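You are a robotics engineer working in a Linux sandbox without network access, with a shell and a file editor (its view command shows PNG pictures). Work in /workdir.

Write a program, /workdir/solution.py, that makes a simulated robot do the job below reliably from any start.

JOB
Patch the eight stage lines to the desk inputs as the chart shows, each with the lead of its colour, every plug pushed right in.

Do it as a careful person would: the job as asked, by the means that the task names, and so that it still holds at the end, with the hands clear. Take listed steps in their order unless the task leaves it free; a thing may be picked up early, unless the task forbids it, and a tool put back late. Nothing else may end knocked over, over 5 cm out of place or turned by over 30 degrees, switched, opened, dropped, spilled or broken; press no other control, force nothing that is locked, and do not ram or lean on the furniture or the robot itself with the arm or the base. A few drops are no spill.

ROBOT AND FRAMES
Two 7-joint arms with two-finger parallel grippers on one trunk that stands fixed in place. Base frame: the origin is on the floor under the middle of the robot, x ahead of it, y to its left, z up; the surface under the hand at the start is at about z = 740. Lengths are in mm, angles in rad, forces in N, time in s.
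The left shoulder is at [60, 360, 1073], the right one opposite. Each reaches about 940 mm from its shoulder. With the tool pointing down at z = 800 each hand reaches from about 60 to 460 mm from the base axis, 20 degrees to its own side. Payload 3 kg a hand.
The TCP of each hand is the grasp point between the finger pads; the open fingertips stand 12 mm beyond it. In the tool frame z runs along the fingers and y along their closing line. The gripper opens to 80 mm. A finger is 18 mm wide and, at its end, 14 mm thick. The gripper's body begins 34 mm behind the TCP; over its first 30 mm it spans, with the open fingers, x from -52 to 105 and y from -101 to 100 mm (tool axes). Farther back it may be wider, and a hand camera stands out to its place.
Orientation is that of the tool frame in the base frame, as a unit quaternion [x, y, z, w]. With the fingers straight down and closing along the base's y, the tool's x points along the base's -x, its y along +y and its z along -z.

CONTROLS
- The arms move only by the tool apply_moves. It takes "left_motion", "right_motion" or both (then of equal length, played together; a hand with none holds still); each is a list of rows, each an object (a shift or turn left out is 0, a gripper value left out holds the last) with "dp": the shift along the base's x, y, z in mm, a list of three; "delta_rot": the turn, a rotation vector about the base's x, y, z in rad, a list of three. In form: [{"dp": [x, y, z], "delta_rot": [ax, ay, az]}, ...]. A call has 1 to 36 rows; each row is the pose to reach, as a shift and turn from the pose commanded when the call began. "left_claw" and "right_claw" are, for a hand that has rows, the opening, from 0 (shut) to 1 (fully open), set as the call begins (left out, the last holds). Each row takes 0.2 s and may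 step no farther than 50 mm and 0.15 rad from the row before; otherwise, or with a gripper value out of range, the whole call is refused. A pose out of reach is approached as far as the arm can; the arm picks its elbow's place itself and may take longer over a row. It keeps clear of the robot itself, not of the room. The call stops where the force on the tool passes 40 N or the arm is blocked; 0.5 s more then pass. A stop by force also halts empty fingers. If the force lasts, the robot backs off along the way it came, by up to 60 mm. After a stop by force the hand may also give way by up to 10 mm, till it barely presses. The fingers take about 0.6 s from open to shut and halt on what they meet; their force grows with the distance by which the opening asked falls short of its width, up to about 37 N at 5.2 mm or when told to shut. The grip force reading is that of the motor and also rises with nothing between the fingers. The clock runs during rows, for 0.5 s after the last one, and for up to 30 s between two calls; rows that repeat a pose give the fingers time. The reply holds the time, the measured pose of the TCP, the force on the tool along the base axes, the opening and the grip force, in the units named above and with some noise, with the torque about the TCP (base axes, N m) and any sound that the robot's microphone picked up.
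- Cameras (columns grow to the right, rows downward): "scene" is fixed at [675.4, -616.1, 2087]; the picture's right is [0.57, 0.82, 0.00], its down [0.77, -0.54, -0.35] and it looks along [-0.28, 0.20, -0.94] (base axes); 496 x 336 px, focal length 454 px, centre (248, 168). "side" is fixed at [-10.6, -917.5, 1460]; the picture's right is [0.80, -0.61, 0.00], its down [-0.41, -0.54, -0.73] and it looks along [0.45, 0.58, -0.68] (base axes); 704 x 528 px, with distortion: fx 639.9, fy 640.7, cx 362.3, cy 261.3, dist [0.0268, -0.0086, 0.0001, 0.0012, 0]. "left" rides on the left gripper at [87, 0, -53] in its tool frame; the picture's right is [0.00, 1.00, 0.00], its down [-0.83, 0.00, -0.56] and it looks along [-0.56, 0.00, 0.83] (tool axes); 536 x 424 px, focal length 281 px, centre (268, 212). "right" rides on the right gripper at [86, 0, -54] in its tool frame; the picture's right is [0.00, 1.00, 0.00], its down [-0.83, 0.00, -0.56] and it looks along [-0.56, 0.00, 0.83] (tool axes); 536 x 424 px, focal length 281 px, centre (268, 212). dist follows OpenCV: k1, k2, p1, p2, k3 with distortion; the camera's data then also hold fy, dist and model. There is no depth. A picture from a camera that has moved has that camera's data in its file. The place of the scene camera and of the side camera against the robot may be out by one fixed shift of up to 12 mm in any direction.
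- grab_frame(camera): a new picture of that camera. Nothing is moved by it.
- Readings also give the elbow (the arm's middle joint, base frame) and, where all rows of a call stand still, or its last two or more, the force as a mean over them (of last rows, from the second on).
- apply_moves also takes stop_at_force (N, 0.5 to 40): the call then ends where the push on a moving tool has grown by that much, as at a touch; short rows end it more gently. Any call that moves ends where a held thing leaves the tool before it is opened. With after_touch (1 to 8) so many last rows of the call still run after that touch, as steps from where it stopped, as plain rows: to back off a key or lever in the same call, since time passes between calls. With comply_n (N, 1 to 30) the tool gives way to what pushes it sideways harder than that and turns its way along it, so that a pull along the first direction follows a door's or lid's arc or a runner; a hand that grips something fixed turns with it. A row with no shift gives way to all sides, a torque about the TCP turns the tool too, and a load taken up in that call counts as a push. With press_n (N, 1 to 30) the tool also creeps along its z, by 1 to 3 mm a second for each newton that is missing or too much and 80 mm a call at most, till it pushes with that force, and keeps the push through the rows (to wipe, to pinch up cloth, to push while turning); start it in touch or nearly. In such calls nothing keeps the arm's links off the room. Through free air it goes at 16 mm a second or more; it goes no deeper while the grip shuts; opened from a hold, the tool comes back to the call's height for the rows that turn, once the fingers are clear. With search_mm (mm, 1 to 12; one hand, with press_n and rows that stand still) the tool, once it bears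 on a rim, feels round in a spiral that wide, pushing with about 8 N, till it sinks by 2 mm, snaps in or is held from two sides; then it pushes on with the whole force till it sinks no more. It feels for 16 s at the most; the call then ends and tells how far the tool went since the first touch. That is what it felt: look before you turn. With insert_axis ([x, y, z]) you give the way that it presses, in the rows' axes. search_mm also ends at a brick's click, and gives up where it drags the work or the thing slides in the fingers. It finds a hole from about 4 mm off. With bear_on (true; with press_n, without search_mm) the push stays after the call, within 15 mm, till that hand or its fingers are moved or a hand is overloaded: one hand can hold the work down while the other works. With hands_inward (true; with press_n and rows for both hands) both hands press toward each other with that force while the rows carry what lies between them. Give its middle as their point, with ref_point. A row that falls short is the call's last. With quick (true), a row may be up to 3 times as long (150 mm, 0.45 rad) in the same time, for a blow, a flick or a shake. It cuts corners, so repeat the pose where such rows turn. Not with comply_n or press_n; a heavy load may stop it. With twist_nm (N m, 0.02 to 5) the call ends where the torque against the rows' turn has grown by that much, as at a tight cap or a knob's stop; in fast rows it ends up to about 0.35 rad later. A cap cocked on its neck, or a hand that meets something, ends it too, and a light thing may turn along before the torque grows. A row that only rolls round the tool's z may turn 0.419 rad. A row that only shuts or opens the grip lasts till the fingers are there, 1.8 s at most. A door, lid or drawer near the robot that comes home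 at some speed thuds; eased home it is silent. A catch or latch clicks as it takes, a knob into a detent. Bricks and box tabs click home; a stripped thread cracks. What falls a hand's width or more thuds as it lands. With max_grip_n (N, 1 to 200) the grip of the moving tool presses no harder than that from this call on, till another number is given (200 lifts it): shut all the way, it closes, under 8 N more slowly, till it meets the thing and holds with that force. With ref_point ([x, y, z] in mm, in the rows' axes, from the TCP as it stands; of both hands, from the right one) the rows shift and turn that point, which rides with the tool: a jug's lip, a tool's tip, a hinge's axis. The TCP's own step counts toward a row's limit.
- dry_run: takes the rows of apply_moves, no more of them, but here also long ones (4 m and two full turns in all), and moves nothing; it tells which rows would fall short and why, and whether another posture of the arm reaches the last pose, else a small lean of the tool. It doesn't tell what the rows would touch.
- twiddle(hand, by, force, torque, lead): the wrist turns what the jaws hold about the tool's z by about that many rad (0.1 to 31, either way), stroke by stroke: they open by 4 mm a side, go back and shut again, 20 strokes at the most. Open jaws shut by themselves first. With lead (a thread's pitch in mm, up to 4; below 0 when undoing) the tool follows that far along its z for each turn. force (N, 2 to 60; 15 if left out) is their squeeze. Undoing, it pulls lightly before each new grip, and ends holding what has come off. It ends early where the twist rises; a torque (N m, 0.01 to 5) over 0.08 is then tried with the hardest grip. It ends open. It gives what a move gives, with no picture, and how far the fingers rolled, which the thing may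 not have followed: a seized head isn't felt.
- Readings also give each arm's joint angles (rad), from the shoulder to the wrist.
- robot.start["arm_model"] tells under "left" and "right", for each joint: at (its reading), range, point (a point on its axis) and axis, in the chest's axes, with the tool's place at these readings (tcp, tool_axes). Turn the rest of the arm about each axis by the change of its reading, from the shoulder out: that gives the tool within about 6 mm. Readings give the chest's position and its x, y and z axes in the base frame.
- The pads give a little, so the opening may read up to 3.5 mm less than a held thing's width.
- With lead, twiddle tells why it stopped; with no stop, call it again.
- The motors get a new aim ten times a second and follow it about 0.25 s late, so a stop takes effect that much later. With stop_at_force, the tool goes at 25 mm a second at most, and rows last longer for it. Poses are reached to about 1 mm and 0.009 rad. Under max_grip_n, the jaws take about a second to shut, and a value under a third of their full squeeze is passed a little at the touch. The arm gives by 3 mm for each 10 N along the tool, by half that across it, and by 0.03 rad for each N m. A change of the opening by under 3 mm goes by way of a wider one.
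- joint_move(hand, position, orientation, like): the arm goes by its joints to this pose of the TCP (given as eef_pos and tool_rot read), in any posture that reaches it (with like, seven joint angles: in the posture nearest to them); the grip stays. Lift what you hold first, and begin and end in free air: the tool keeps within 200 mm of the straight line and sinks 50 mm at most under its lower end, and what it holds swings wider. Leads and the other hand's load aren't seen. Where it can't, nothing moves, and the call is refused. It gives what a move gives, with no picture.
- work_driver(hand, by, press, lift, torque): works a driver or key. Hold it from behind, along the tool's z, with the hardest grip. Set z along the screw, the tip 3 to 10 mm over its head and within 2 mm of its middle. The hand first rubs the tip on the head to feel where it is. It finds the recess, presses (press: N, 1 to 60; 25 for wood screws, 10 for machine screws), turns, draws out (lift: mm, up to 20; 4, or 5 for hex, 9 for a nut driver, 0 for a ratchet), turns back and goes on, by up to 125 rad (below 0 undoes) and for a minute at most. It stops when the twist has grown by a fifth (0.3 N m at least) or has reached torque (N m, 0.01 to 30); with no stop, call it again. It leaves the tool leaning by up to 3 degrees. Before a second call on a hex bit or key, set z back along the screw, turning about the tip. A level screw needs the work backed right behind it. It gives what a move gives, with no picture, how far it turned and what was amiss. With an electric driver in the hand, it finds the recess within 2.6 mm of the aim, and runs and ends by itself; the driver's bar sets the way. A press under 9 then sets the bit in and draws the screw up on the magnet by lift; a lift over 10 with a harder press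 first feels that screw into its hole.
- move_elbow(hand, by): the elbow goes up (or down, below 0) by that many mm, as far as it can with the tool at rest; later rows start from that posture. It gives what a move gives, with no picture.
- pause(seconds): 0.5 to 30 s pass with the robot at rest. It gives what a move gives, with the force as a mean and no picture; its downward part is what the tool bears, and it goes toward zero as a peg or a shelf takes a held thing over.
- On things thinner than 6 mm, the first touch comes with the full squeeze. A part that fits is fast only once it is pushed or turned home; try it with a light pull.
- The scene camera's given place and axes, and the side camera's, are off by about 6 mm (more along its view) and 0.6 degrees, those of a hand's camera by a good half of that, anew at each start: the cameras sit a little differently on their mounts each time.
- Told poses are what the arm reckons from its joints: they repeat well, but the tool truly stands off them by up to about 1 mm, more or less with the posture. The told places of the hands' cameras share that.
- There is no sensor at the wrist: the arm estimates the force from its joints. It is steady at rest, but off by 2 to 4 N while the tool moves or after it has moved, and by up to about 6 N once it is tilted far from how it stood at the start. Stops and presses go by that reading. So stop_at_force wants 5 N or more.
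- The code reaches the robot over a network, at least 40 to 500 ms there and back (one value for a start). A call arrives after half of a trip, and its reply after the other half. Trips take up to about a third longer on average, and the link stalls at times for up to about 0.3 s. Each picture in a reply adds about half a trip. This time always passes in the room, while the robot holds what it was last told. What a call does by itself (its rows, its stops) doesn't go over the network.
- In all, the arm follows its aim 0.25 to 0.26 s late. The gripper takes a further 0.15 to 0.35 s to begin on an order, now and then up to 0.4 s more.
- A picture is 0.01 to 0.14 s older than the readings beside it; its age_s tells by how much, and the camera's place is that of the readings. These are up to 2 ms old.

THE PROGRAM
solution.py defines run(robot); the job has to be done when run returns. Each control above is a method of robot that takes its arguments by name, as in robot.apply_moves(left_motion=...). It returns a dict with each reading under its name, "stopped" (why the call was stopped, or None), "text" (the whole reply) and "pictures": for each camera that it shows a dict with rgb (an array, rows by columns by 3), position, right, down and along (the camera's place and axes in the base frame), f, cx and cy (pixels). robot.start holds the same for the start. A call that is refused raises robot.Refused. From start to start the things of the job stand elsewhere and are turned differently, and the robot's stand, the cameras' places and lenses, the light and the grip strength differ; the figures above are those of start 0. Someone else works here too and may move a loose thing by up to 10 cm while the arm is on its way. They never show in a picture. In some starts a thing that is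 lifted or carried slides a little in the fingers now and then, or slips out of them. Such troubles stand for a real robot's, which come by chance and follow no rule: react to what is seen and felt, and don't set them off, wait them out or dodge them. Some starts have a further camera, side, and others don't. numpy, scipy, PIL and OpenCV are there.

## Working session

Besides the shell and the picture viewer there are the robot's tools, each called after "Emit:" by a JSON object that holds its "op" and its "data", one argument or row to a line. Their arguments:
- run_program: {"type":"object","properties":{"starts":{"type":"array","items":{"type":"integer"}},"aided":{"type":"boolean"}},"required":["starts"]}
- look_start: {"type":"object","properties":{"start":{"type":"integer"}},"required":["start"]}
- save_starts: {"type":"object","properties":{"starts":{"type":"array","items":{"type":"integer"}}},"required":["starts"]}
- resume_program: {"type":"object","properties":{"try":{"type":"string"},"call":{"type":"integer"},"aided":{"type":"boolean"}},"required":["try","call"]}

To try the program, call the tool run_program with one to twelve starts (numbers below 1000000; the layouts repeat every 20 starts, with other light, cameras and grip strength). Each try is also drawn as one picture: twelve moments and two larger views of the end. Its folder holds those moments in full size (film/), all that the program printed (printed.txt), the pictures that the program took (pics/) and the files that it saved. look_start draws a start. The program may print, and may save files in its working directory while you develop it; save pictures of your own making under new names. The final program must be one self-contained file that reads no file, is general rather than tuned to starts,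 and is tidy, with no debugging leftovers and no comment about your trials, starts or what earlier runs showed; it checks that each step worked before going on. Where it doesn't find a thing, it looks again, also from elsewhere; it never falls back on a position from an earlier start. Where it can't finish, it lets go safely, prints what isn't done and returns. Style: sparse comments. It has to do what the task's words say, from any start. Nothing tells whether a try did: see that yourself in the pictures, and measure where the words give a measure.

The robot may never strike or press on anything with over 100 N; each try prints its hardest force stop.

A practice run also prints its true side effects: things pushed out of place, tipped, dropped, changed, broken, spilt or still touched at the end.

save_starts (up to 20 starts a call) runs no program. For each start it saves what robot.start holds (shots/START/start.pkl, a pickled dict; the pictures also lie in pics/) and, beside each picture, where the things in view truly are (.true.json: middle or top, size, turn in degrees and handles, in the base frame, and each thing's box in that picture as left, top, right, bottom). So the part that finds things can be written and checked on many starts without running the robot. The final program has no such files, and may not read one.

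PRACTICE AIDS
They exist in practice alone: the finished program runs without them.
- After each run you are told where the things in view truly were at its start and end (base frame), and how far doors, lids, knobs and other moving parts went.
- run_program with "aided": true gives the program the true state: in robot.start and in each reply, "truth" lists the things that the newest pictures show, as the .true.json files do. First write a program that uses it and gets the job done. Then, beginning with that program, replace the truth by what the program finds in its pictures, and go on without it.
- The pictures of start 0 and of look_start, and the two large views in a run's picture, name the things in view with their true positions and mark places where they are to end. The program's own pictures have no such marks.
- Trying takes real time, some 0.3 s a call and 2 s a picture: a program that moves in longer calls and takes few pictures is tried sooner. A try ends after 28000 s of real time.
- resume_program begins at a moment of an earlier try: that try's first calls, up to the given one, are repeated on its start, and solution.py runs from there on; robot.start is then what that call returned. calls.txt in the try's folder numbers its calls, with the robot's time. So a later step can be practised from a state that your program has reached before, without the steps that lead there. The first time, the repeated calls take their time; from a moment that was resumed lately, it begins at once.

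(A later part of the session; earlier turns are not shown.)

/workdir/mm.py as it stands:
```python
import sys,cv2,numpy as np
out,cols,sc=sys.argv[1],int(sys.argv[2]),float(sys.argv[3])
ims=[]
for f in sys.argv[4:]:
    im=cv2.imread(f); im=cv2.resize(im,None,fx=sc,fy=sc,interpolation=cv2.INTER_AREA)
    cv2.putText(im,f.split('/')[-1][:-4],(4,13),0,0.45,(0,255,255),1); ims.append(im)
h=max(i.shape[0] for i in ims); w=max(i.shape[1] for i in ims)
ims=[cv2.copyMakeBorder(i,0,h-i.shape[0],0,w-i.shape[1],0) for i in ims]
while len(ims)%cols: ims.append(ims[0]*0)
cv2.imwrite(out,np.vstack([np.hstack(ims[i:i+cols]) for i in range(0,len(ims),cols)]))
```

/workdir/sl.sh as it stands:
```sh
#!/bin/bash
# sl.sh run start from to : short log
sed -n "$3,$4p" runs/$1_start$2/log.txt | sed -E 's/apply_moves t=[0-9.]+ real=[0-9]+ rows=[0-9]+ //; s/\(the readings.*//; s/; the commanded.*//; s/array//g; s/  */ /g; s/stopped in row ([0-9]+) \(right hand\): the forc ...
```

View /workdir/tmp/o.png

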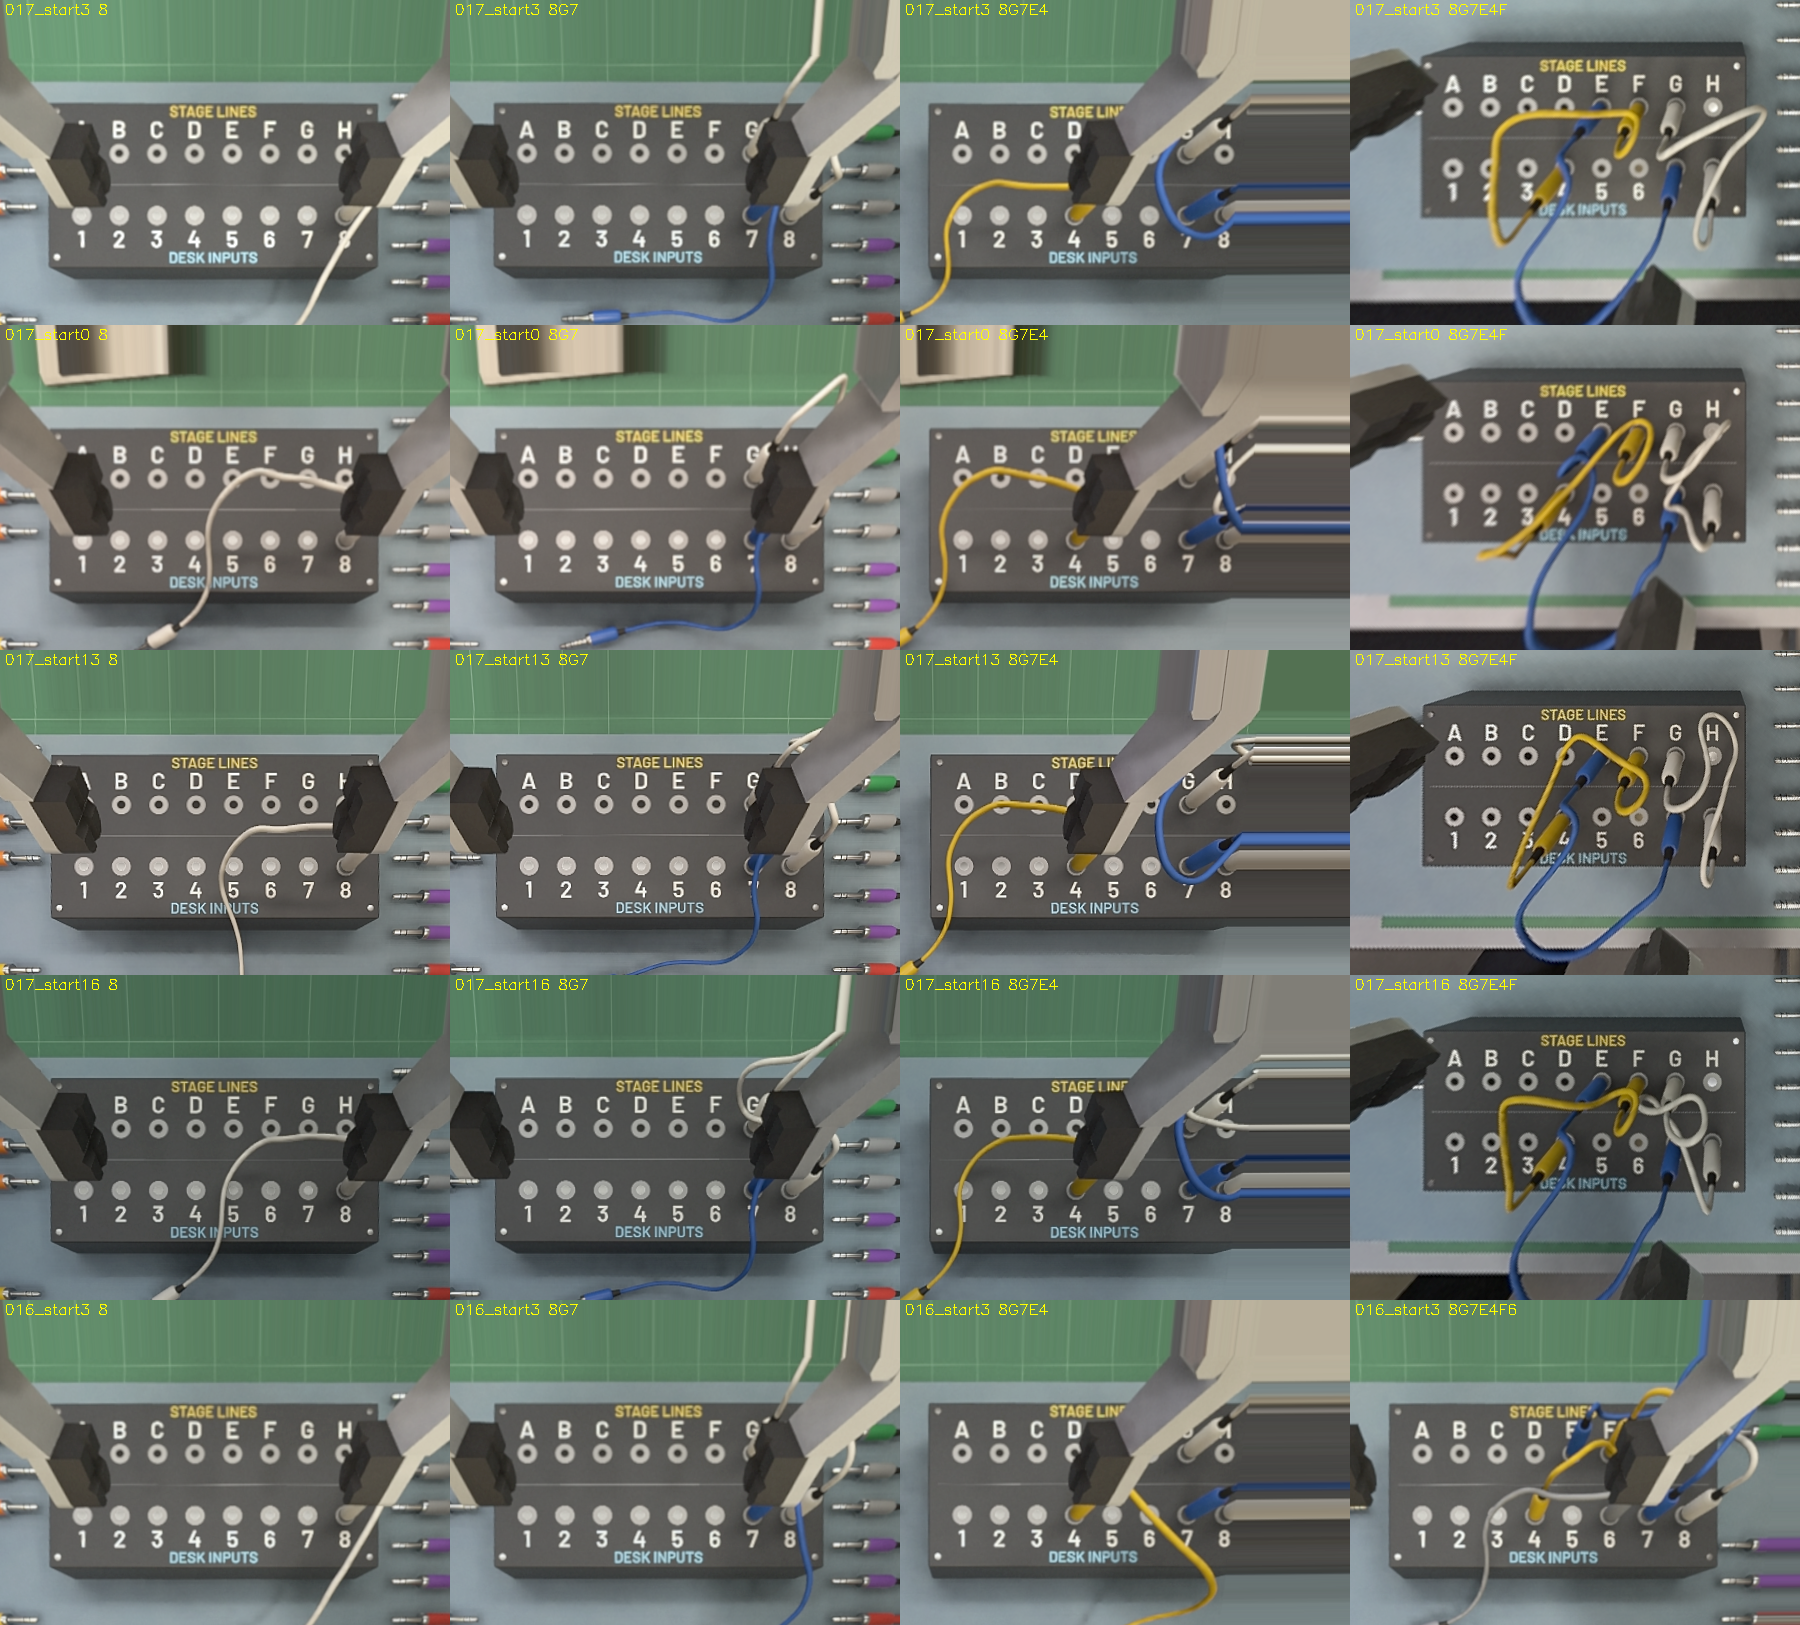

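```bash
cd /workdir; W=170 ./sl.sh 020 41 237 303 | grep -vE ' dry |^ \[' ; W=170 ./sl.sh 020 41 354 386 | grep -vE ' dry |^ \['
```

```text
PULL 7
 #187 p=[-27.5 -85.2 170.1] F=[-0.7, -0.2, -0.5] w=25.4
 #188 p=[-27.5 -84.7 79.4] F=[-0.8, 0.5, -2.0] w=25.4
 #189 p=[-27.2 -84.4 30.5] F=[1.4, -0.1, 1.1] w=25.4
 #190 p=[-27.2 -84.4 30.9] F=[-0.1, 0.7, 1.1] w=14.4
 #191 p=[-27.1 -84.2 82.3] F=[0.2, 0.2, -0.7] w=14.6 heard: pop
 #192 p=[-28.3 -85.8 114.6] F=[1.1, -1.6, -4.8] w=14.6 stop1 F
n032_TROUBLE [] the lead is caught
 #194 p=[-28.1 -85.7 117.5] F=[-0.6, -1.4, -10.7] w=14.6
 #195 p=[-124.3 -36.6 117.1] F=[3.0, -7.5, -12.7] w=14.9
 #196 p=[-124.5 -33.9 60.3] F=[-0.1, 0.0, 0.7] w=14.6 stop3 F
 #197 p=[-124. -34.4 60.4] F=[0.7, -0.8, -1.1] w=25.7
 #198 p=[-124.7 -35.4 119.6] F=[2.5, -0.3, -2.6] w=25.7 stop2 F
n033_snag [] [-124.7 -35.4 119.6]
 #200 p=[-123.8 -33.2 94.6] F=[2.1, 0.8, -1.0] w=25.7
 #201 p=[-123.8 -33.2 170.3] F=[0.2, 0.5, 0.3] w=25.7
 #202 p=[-84.6 151. 169.8] F=[0.0, 2.6, -1.0] w=79.9
 box 0.89 0.75 [-43.8 25.6 0. ] -20.23
BOX MOVED [-43.8 25.6 0. ] -20.23260304016909
n034_lead [('blue', ([-101., 12., -41.]), 'hd', 50, 'sl', 1, 0.55)]
 #204 p=[-105.3 8.3 169.9] F=[1.6, -0.5, -1.1] w=42.0
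 #205 p=[-105.8 7.8 85.4] F=[0.7, -1.6, -1.5] w=42.0
n035_side []
 #207 p=[-105.5 7.1 84.7] F=[0.2, 0.1, -1.4] w=42.0
n036_pick [('blue', ([-102., 12., -41.]), 'hd', 50, 'sl', 1, 0.53)]
no grip Grip(cost=np.float64(16.921716549161445), pos=([319.4, -151. , 767.2]), rot=([[-0.6, -0.7, 0.2],
n037_TROUBLE [] the plug lies where the hand cannot grip it
 #210 p=[-105.7 7.2 84.8] F=[-0.1, 0.7, -0.9] w=25.9
 #211 p=[-106.1 7.8 170.8] F=[0.2, 1.3, -1.9] w=25.9
 #212 p=[-61. 13. 170.7] F=[-0.9, 0.8, -4.1] w=79.7
 box 1.0 0.82 [-0.4 0.4 0. ] -0.21
n038_lead [('blue', ([-102., 12., -40.]), 'hd', 50, 'sl', 3, 0.56)]
 #214 p=[-106.7 6.7 169.9] F=[3.0, -1.6, -0.8] w=41.8
 #215 p=[-106.5 6.6 86.4] F=[2.5, -1.5, -1.5] w=41.8
n039_side []
 #217 p=[-107. 6.3 85.4] F=[-1.8, -1.5, -0.8] w=41.8
n040_pick [('blue', ([-102., 12., -41.]), 'hd', 50, 'sl', 1, 0.53)]
no grip Grip(cost=np.float64(16.95531889487319), pos=([319.3, -151.1, 767.2]), rot=([[-0.6, -0.7, 0.2],
n041_TROUBLE [] the plug lies where the hand cannot grip it
 #220 p=[-107. 6.3 85.6] F=[-0.8, 0.4, -1.7] w=25.9
 #221 p=[-107.2 5.9 170.1] F=[0.3, 0.8, -1.5] w=25.9
 #222 p=[-61.7 13. 170.4] F=[0.7, 2.5, 0.0] w=79.4
 box 1.0 0.82 [-0.3 0.5 0. ] -0.18
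n042_lead []
 #224 p=[-84.9 151.2 170.1] F=[0.5, 1.9, -0.7] w=79.4
 box 0.89 0.74 [-0.8 0.1 0. ] -0.4
n043_lead []
 #226 p=[-85.2 -98.8 169.9] F=[-0.2, 1.8, -1.9] w=79.4
 box 1.0 0.71 [-0.1 0.9 0. ] -0.2
n044_lead []
 #228 p=[39.6 251.1 170.4] F=[0.8, 2.5, -1.9] w=79.4
 box 0.48 1.0 [-1.2 -0.2 0. ] -0.39
n045_lead []
 #230 p=[40. -249.2 170.1] F=[0.6, 2.1, -1.2] w=79.4
 box 0.49 0.88 [-1.2 0.8 0. ] -0.24
n046_lead [('blue', ([-90., -33., -41.]), 'hd', -63, 'sl', 2, 0.61)]
 #232 p=[-95.7 -27.5 169.9] F=[2.3, 1.6, -2.8] w=41.5
 #233 p=[-95.3 -27.5 80.7] F=[-0.2, 0.6, -0.9] w=41.5
n047_side []
 #235 p=[-94.5 -27.5 80.4] F=[0.3, -0.1, -2.3] w=41.5
n048_pick []
n049_TROUBLE [] the plug is not where it was seen
 #238 p=[-94.6 -27.3 80.3] F=[-0.3, -1.1, 0.0] w=25.4
===== yellow
 #278 p=[-90.3 165.1 170.6] F=[-0.5, 0.9, -0.9] w=79.9
 box 0.85 0.72 [-0.1 -0.5 0. ] -0.28
n067_lead [('yellow', ([-177., 158., -41.]), 'hd', -91, 'sl', 0, 0.65), ('yellow', ([-143., 171., -41.]), 'hd', -91, 'sl', 0, 0.63)]
 #280 p=[-145. 177.4 170. ] F=[0.2, 1.3, 0.1] w=42.0
 #281 p=[-144.4 177.6 79.3] F=[-0.6, -0.9, -0.1] w=42.0
n068_side []
 #283 p=[-144.2 178.3 80. ] F=[0.7, 0.5, 0.9] w=42.0
n069_pick [('yellow', ([-142., 170., -42.]), 'hd', -90, 'sl', 0, 0.63)]
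grip 0.6 [-144. 176.5 -35.7] [-69.6 -0.1 0. 0. 1.4 26. ] 1
 #286 p=[-143.9 177. -35.4] F=[0.2, 0.9, 0.1] w=25.9
 #287 p=[-143.7 177. -35.5] F=[1.2, 0.4, -2.7] w=13.2
 #288 p=[-144.3 177.1 213.9] F=[-0.3, 0.7, -1.8] w=0.0 heard: thud stopped in row 9 (right hand): the held thing left the tool
n070_TROUBLE [] the arm did not get there
 #290 p=[-143.3 176.6 213.5] F=[0.5, 0.1, -2.1] w=25.9
 #291 p=[-142.8 176.6 213.5] F=[1.1, -1.0, -1.5] w=25.9
 #292 p=[-69. 99.6 279.6] F=[0.3, 0.9, -1.4] w=25.9
 #293 joint_move t=697.1 real=1186 rows=0 p=[-69.7 99.9 280. ] F=[1.0, -1.2, -1.2] w=25.9
 #294 p=[-85.4 150.3 170.1] F=[-0.1, 1.6, -0.3] w=79.4
 box 0.89 0.75 [-0.2 -0.1 0. ] -0.24
n071_lead [('yellow', ([-173., 158., -41.]), 'hd', -104, 'sl', 1, 0.64), ('yellow', ([-146., 168., -41.]), 'hd', -113, 'sl', 1, 0.64)]
 #296 p=[-146. 176.1 170.8] F=[1.3, -0.8, -0.7] w=46.6
 #297 p=[-146.3 175.2 80.9] F=[1.2, -2.0, -2.1] w=41.5
n072_side []
 #299 p=[-145.1 175.4 80.8] F=[-1.1, -0.8, 0.5] w=41.5
n073_pick [('yellow', ([-146., 167., -41.]), 'hd', -112, 'sl', -1, 0.62)]
no grip Grip(cost=np.float64(7.119324012987845), pos=([339.3, 19.3, 763.8]), rot=([[0.8, 0.6, 0. ],
n074_TROUBLE [] the plug lies where the hand cannot grip it
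 #303 p=[-146.1 175.5 80.8] F=[1.4, 0.7, -0.2] w=26.4
```

```bash
cd /workdir; python3 mm.py tmp/o.png 4 0.85 runs/020_start41/n03[3-6]*.jpg runs/020_start41/n04[2-8]*.jpg runs/020_start41/n07[1-3]*.jpg runs/020_start41/n07[67]*.jpg
```

```text
(no output)
```

View /workdir/tmp/o.png

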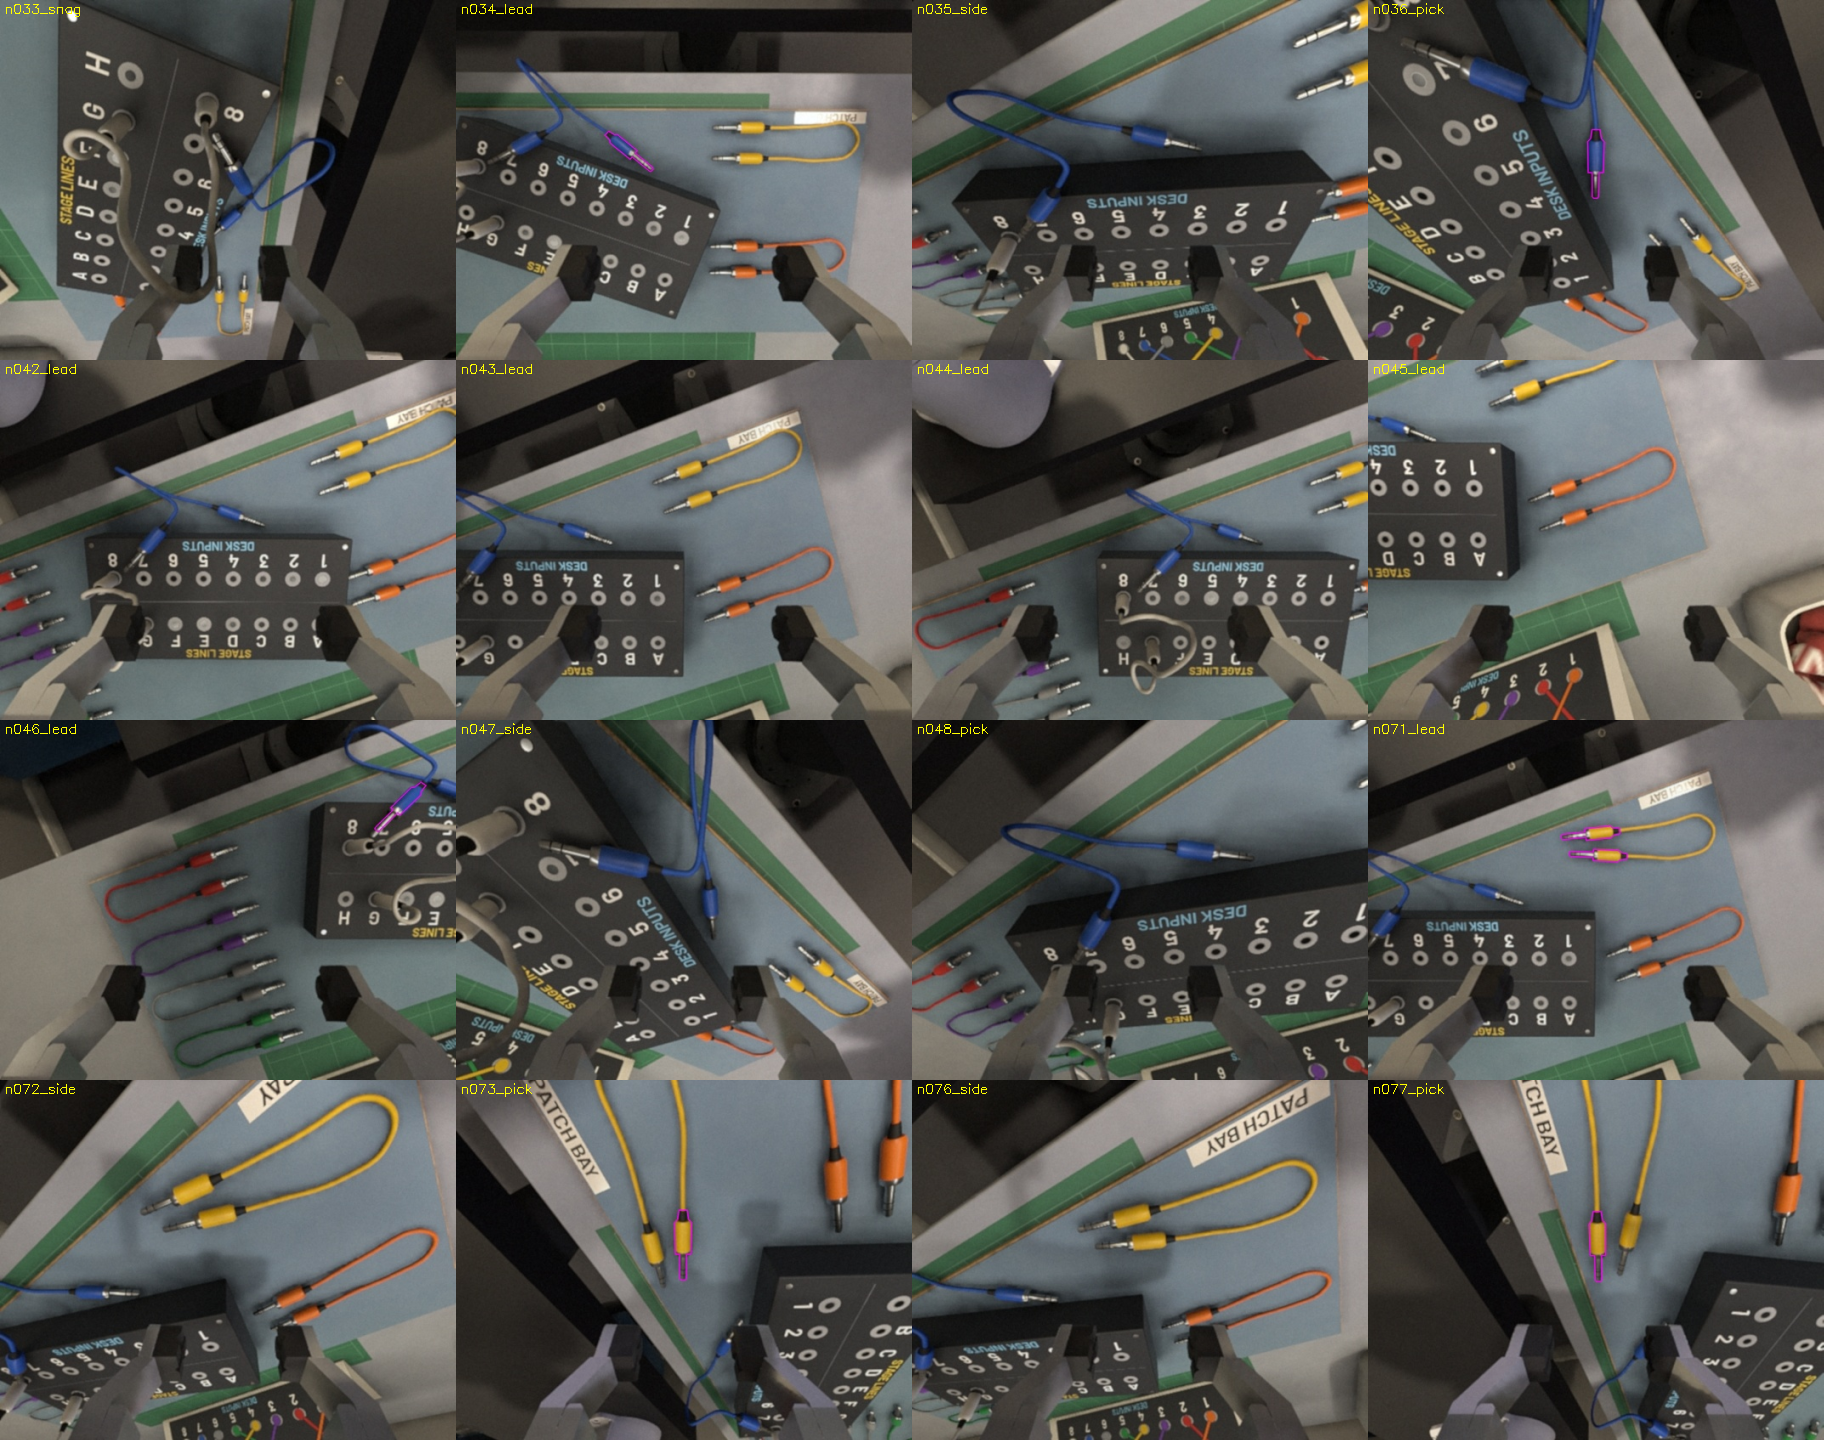

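```bash
cd /workdir && ls && wc -l src/* && cat build.sh && cp -r src tmp/src_020 && cat src/a_head.py
```

```text
base.py
bpos.py
build.sh
e1.py
e2.py
e3.py
e4.py
ev.sh
geo.py
held2.py
held3.py
held_data.py
lg.sh
lib.py
m.py
mm.py
mock.py
mont.py
pics
runs
shots
sl.sh
solution.py
src
start0
t1.py
t10.py
t11.py
t12.py
t13.py
t14.py
t15.py
t16.py
t17.py
t18.py
t19.py
t2.py
t20.py
t3.py
t4.py
t5.py
t6.py
t7.py
t8.py
t9.py
tmp
  244 src/a_head.py
  236 src/b_see.py
  113 src/c_hand.py
  650 src/d_job.py
   79 src/z_debug.py
 1322 total
#!/bin/bash
cd /workdir; cat src/a_head.py src/b_see.py src/c_hand.py src/d_job.py > solution.py
if [ "$1" != final ]; then cat src/z_debug.py >> solution.py; echo "_SIDE_NOTES = ($1)" >> solution.py; echo "_VARIANTS = {$2}" >> solution.py; cat $3 /dev/null >> solution.py; fi
python3 -c "import ast;ast.parse(open('solution.py').read())"
"""Patch the stage lines to the desk inputs as the chart shows.

The right arm picks each plug off the board, swings it upright between the
fingers against the wall of the patch box, measures it in the hand camera and
presses it into its jack. Lengths are in mm.
"""
from collections import namedtuple
from itertools import product

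import cv2
import numpy as np
from scipy.optimize import least_squares, linear_sum_assignment
from scipy.spatial.transform import Rotation

UP = np.array([0.0, 0.0, 1.0])

# The patch box in its own frame: x from the desk row to the stage row, z = 0 at the jacks' rims.
PANEL_Z = 797.5
BOARD = -48.5
BOX_SIDE, BOX_END = 74.0, 149.0
BOARD_EDGE, BOARD_THICKNESS = -183.0, 8.0
CHART_FOOT, CHART_END, CHART_LEAN = 148.0, 190.0, np.radians(25)
PITCH, RING_R = 34.0, 9.0
JACKS = np.array([[x, (3.5 - k) * PITCH, 0.0] for x in (28.0, -28.0) for k in range(8)])
JACK_NAMES = 'ABCDEFGH12345678'

# A plug, measured from its tip.
SHAFT_R, BARREL_R = 3.175, 7.0
SHAFT_END, COLLAR_END, BARREL_END, BOOT_END = 30.0, 35.0, 64.0, 72.0
SHAFT_RINGS = (7.8, 13.8)
GRIP_AT = 56.5
PAD_DEPTH = 6.0

PALETTE = {
    'red': (200, 42, 36), 'orange': (228, 112, 38), 'yellow': (222, 175, 35), 'green': (48, 142, 62),
    'blue': (40, 80, 178), 'purple': (118, 60, 160), 'white': (222, 220, 214), 'grey': (135, 135, 133),
}


def unit(v):
    v = np.asarray(v, float)
    return v / np.maximum(np.linalg.norm(v, axis=-1, keepdims=True), 1e-9)


def turn(vec):
    return Rotation.from_rotvec(vec).as_matrix()


def turn_between(a, b):
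    return Rotation.from_matrix(b @ a.T).as_rotvec()


def tool(yaw, tilt=0.0, roll=0.0):
    """Tool axes (degrees). Yaw 0 has the camera toward the robot; tilt raises the camera."""
    yaw, tilt, roll = np.radians([yaw, tilt, roll])
    return turn([0, 0, yaw]) @ turn([0, tilt, 0]) @ turn([roll, 0, 0]) @ np.diag([-1.0, 1.0, -1.0])


def opponent(rgb):
    """Log brightness and two log colour differences, which shadows hardly change."""
    lg = np.log(np.asarray(rgb, np.float32) + 14.0)
    r, g, b = lg[..., 0], lg[..., 1], lg[..., 2]
    return np.stack([(r + g + b) / 3, r - g, (r + g) / 2 - b], -1)


class View:
    """A picture with its camera's place, corrected by the error of the camera's mount."""

    def __init__(self, pic, mount=None):
        self.rgb = np.ascontiguousarray(pic['rgb'])
        self.f = float(pic['f'])
        self.centre = np.array([pic['cx'], pic['cy']], float) - 0.5
        self.told_pos = np.array(pic['position'], float)
        self.told_axes = np.column_stack([pic['right'], pic['down'], pic['along']]).astype(float)
        self.feat = cv2.GaussianBlur(opponent(self.rgb), (0, 0), 0.7)
        self.remount(np.zeros(6) if mount is None else mount)

    def remount(self, mount):
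        self.pos = self.told_pos + self.told_axes @ mount[:3]
        self.axes = self.told_axes @ turn(mount[3:])

    def project(self, points):
        c = (np.asarray(points, float) - self.pos) @ self.axes
        return self.centre + self.f * c[..., :2] / np.maximum(c[..., 2:], 1.0)

    def inside(self, points, margin=2):
        uv = self.project(points)
        size = np.array(self.rgb.shape[1::-1])
        return np.all((uv >= margin) & (uv < size - margin), -1)

    def sample(self, points, image=None):
        image = self.feat if image is None else image
        uv = self.project(points).astype(np.float32)
        flat = uv.reshape(uv.shape[0], -1, 2)
        out = cv2.remap(image, flat, None, cv2.INTER_LINEAR, borderMode=cv2.BORDER_REPLICATE)
        return out.reshape(uv.shape[:-1] + image.shape[2:])


def plane_grid(centre, half, step):
    """Points of a level square; rows run along x, columns along y."""
    t = np.arange(-half, half + step / 2, step)
    x, y = np.meshgrid(t, t, indexing='ij')
    return np.asarray(centre, float) + np.stack([x, y, 0 * x], -1)


class Box:
    def __init__(self, origin, yaw):
        self.origin, self.yaw = np.array(origin, float), float(yaw)
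        self.axes = turn([0, 0, np.radians(yaw)])

    def world(self, p):
        return self.origin + np.asarray(p, float) @ self.axes.T

    def local(self, p):
        return (np.asarray(p, float) - self.origin) @ self.axes

    def tool(self, yaw, tilt=0.0, roll=0.0):
        return tool(self.yaw + yaw, tilt, roll)


def find_box(view, around):
    """Best match of two rows of bright rings on a dark panel; returns (score up to 1, box)."""
    step = 2.0
    grid = plane_grid([around[0], around[1], PANEL_Z], 480, step)
    light = view.sample(grid)[..., 0]
    r = np.linalg.norm(plane_grid([0, 0, 0], 18, step), axis=-1)
    disc, halo = (r > 3) & (r < RING_R), (r > RING_R + 2) & (r < RING_R + 6)
    rings = cv2.filter2D(light, -1, (disc / disc.sum() - halo / halo.sum()).astype(np.float32))
    rings = np.clip(rings / 0.45, -1, 1) * view.inside(grid)
    gaps = np.vstack([JACKS + [0, PITCH / 2, 0], JACKS[[7, 15]] - [0, PITCH / 2, 0], JACKS[:8] * [0.3, 1, 1]])
    pad = 80
    rings = np.pad(rings, pad).astype(np.float32)
    bright = np.maximum(rings, 0)
    n = len(grid)
    best = (-1.0, None)
    for yaw in np.arange(-45, 46, 1.5):
        score = np.zeros((n, n), np.float32)
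        for points, image, sign in ((JACKS, rings, 1), (gaps, bright, -1)):
            for i, j, _ in np.rint(points @ turn([0, 0, np.radians(yaw)]).T / step).astype(int) + pad:
                score += image[i:i + n, j:j + n] * np.float32(sign / len(points))
        i = np.unravel_index(np.argmax(score), score.shape)
        if score[i] > best[0]:
            best = (float(score[i]), Box(grid[i], yaw))
    return best


def ring_centre(view, guess, reach):
    """Centre of the jack's ring within `reach` of the guess, on the guess's level, or None."""
    step = 0.5
    grid = plane_grid(guess, reach + RING_R + 3, step)
    if not view.inside(guess, 12):
        return None
    light = view.sample(grid)[..., 0]
    r = np.linalg.norm(plane_grid([0, 0, 0], RING_R + 3, step), axis=-1)
    on, off = (r > 5) & (r < RING_R - 0.5), (r > RING_R + 0.5) & (r < RING_R + 3)
    score = cv2.filter2D(light, -1, (on / on.sum() - off / off.sum()).astype(np.float32))
    score[np.linalg.norm(grid - guess, axis=-1) > reach] = -1
    centre = grid[np.unravel_index(np.argmax(score), score.shape)]
    angle = np.linspace(0, 2 * np.pi, 36, endpoint=False)
    rays = np.stack([np.cos(angle), np.sin(angle), 0 * angle], -1)
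    radii = np.arange(RING_R - 2.5, RING_R + 2.6, 0.2)
    points = centre + rays[:, None] * radii[:, None]
    profile = np.exp(view.sample(points)[..., 0])
    fall = np.maximum(profile[:, :-1] - profile[:, 1:], 0) ** 2
    edge = fall @ (radii[:-1] + 0.1) / (fall.sum(1) + 1e-9)
    good = (profile[:, :4].mean(1) > 1.25 * profile[:, -4:].mean(1)) & view.inside(points[:, -1])
    design = np.column_stack([rays[:, :2], np.ones(len(rays))])
    for limit in (0.9, 0.5, 0.4):
        if good.sum() < 24:
            return None
        fit = np.linalg.lstsq(design[good], edge[good], rcond=None)[0]
        good &= np.abs(design @ fit - edge) < limit
    if good.sum() < 24 or abs(fit[2] - RING_R) > 0.9:
        return None
    return centre + [fit[0], fit[1], 0.0]


def calibrate(views, box):
    """Fit the camera's mount and the box to the rings in several views; returns (mount, box, error)."""
    x = np.r_[np.zeros(6), box.origin, box.yaw]
    for reach in (12.0, 4.0, 2.5):
        jacks = Box(x[6:9], x[9]).world(JACKS)
        sights = []
        for view in views:
            view.remount(x[:6])
            found = [(k, ring_centre(view, jack, reach)) for k, jack in enumerate(jacks)]
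            found = [(k, c) for k, c in found if c is not None]
            if len(found) >= 4:
                sights.append((view, [k for k, _ in found], view.project([c for _, c in found])))
        if len(sights) < 3:
            return np.zeros(6), box, np.inf

        def errors(x):
            jacks = Box(x[6:9], x[9]).world(JACKS)
            out = [x[:3] / 15, x[3:6] / 0.03]
            for view, index, uv in sights:
                view.remount(x[:6])
                out.append((view.project(jacks[index]) - uv).ravel())
            return np.concatenate(out)

        fit = least_squares(errors, x, loss='soft_l1', f_scale=0.7, x_scale=[1, 1, 1, .01, .01, .01, 1, 1, 1, .3])
        x = fit.x
    for view in views:
        view.remount(x[:6])
    return x[:6], Box(x[6:9], x[9]), float(np.sqrt(np.mean(fit.fun[6:] ** 2)))


def panel_print(view, box, margin=0):
    """The lettering and rings of the box's panel as seen from above, 1 mm a pixel, and where it is in view."""
    x, y = np.mgrid[6 - BOX_SIDE - margin:BOX_SIDE + margin - 5, 6 - BOX_END - margin:BOX_END + margin - 5]
    grid = box.world(np.stack([x, y, 0 * x - 1], -1))
    light = np.ascontiguousarray(view.sample(grid)[..., 0])
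    detail = cv2.GaussianBlur(light, (0, 0), 0.7) - cv2.GaussianBlur(light, (0, 0), 3.0)
    seen = view.inside(grid, 4).astype(np.float32)
    return np.clip(detail, -0.25, 0.25) * seen, seen


def panel_lettering(views, box):
    """The panel's print as the views agree on it, without the jacks."""
    prints = np.ma.stack([np.ma.masked_array(image, seen == 0) for image, seen in (panel_print(v, box) for v in views)])
    x, y = np.mgrid[6 - BOX_SIDE:BOX_SIDE - 5, 6 - BOX_END:BOX_END - 5]
    apart = np.hypot(x[..., None] - JACKS[:, 0], y[..., None] - JACKS[:, 1]).min(-1)
    return (np.ma.median(prints, 0).filled(0) * (apart > RING_R + 5)).astype(np.float32)


def match_panel(view, box, template, margin, yaws):
    """Where the panel's print lies best, near the box's last place; returns (likeness up to 1, box)."""
    def summit(a, b, c):
        return 0.5 * (a - c) / min(a - 2 * b + c, -1e-9)

    found = []
    for yaw in yaws:
        turned = Box(box.origin, box.yaw + yaw)
        image, seen = panel_print(view, turned, margin)
        shown = np.maximum(cv2.matchTemplate(seen, template ** 2, cv2.TM_CCORR), 0.25 * (template ** 2).sum())
        like = cv2.matchTemplate(image, template, cv2.TM_CCORR) / shown
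        i, j = np.add(np.unravel_index(np.argmax(like[1:-1, 1:-1]), np.subtract(like.shape, 2)), 1)
        shift = np.clip([summit(*like[i - 1:i + 2, j]), summit(*like[i, j - 1:j + 2])], -1, 1) + [i, j] - margin
        found.append(np.r_[like[i, j], turned.world([*shift, 0]), turned.yaw])
    found = np.array(found)
    k = 1 + np.argmax(found[1:-1, 0])
    at = k + np.clip(summit(*found[k - 1:k + 2, 0]), -1, 1)
    best = [np.interp(at, np.arange(len(found)), column) for column in found.T]
    return best[0], Box(best[1:4], best[4])
```

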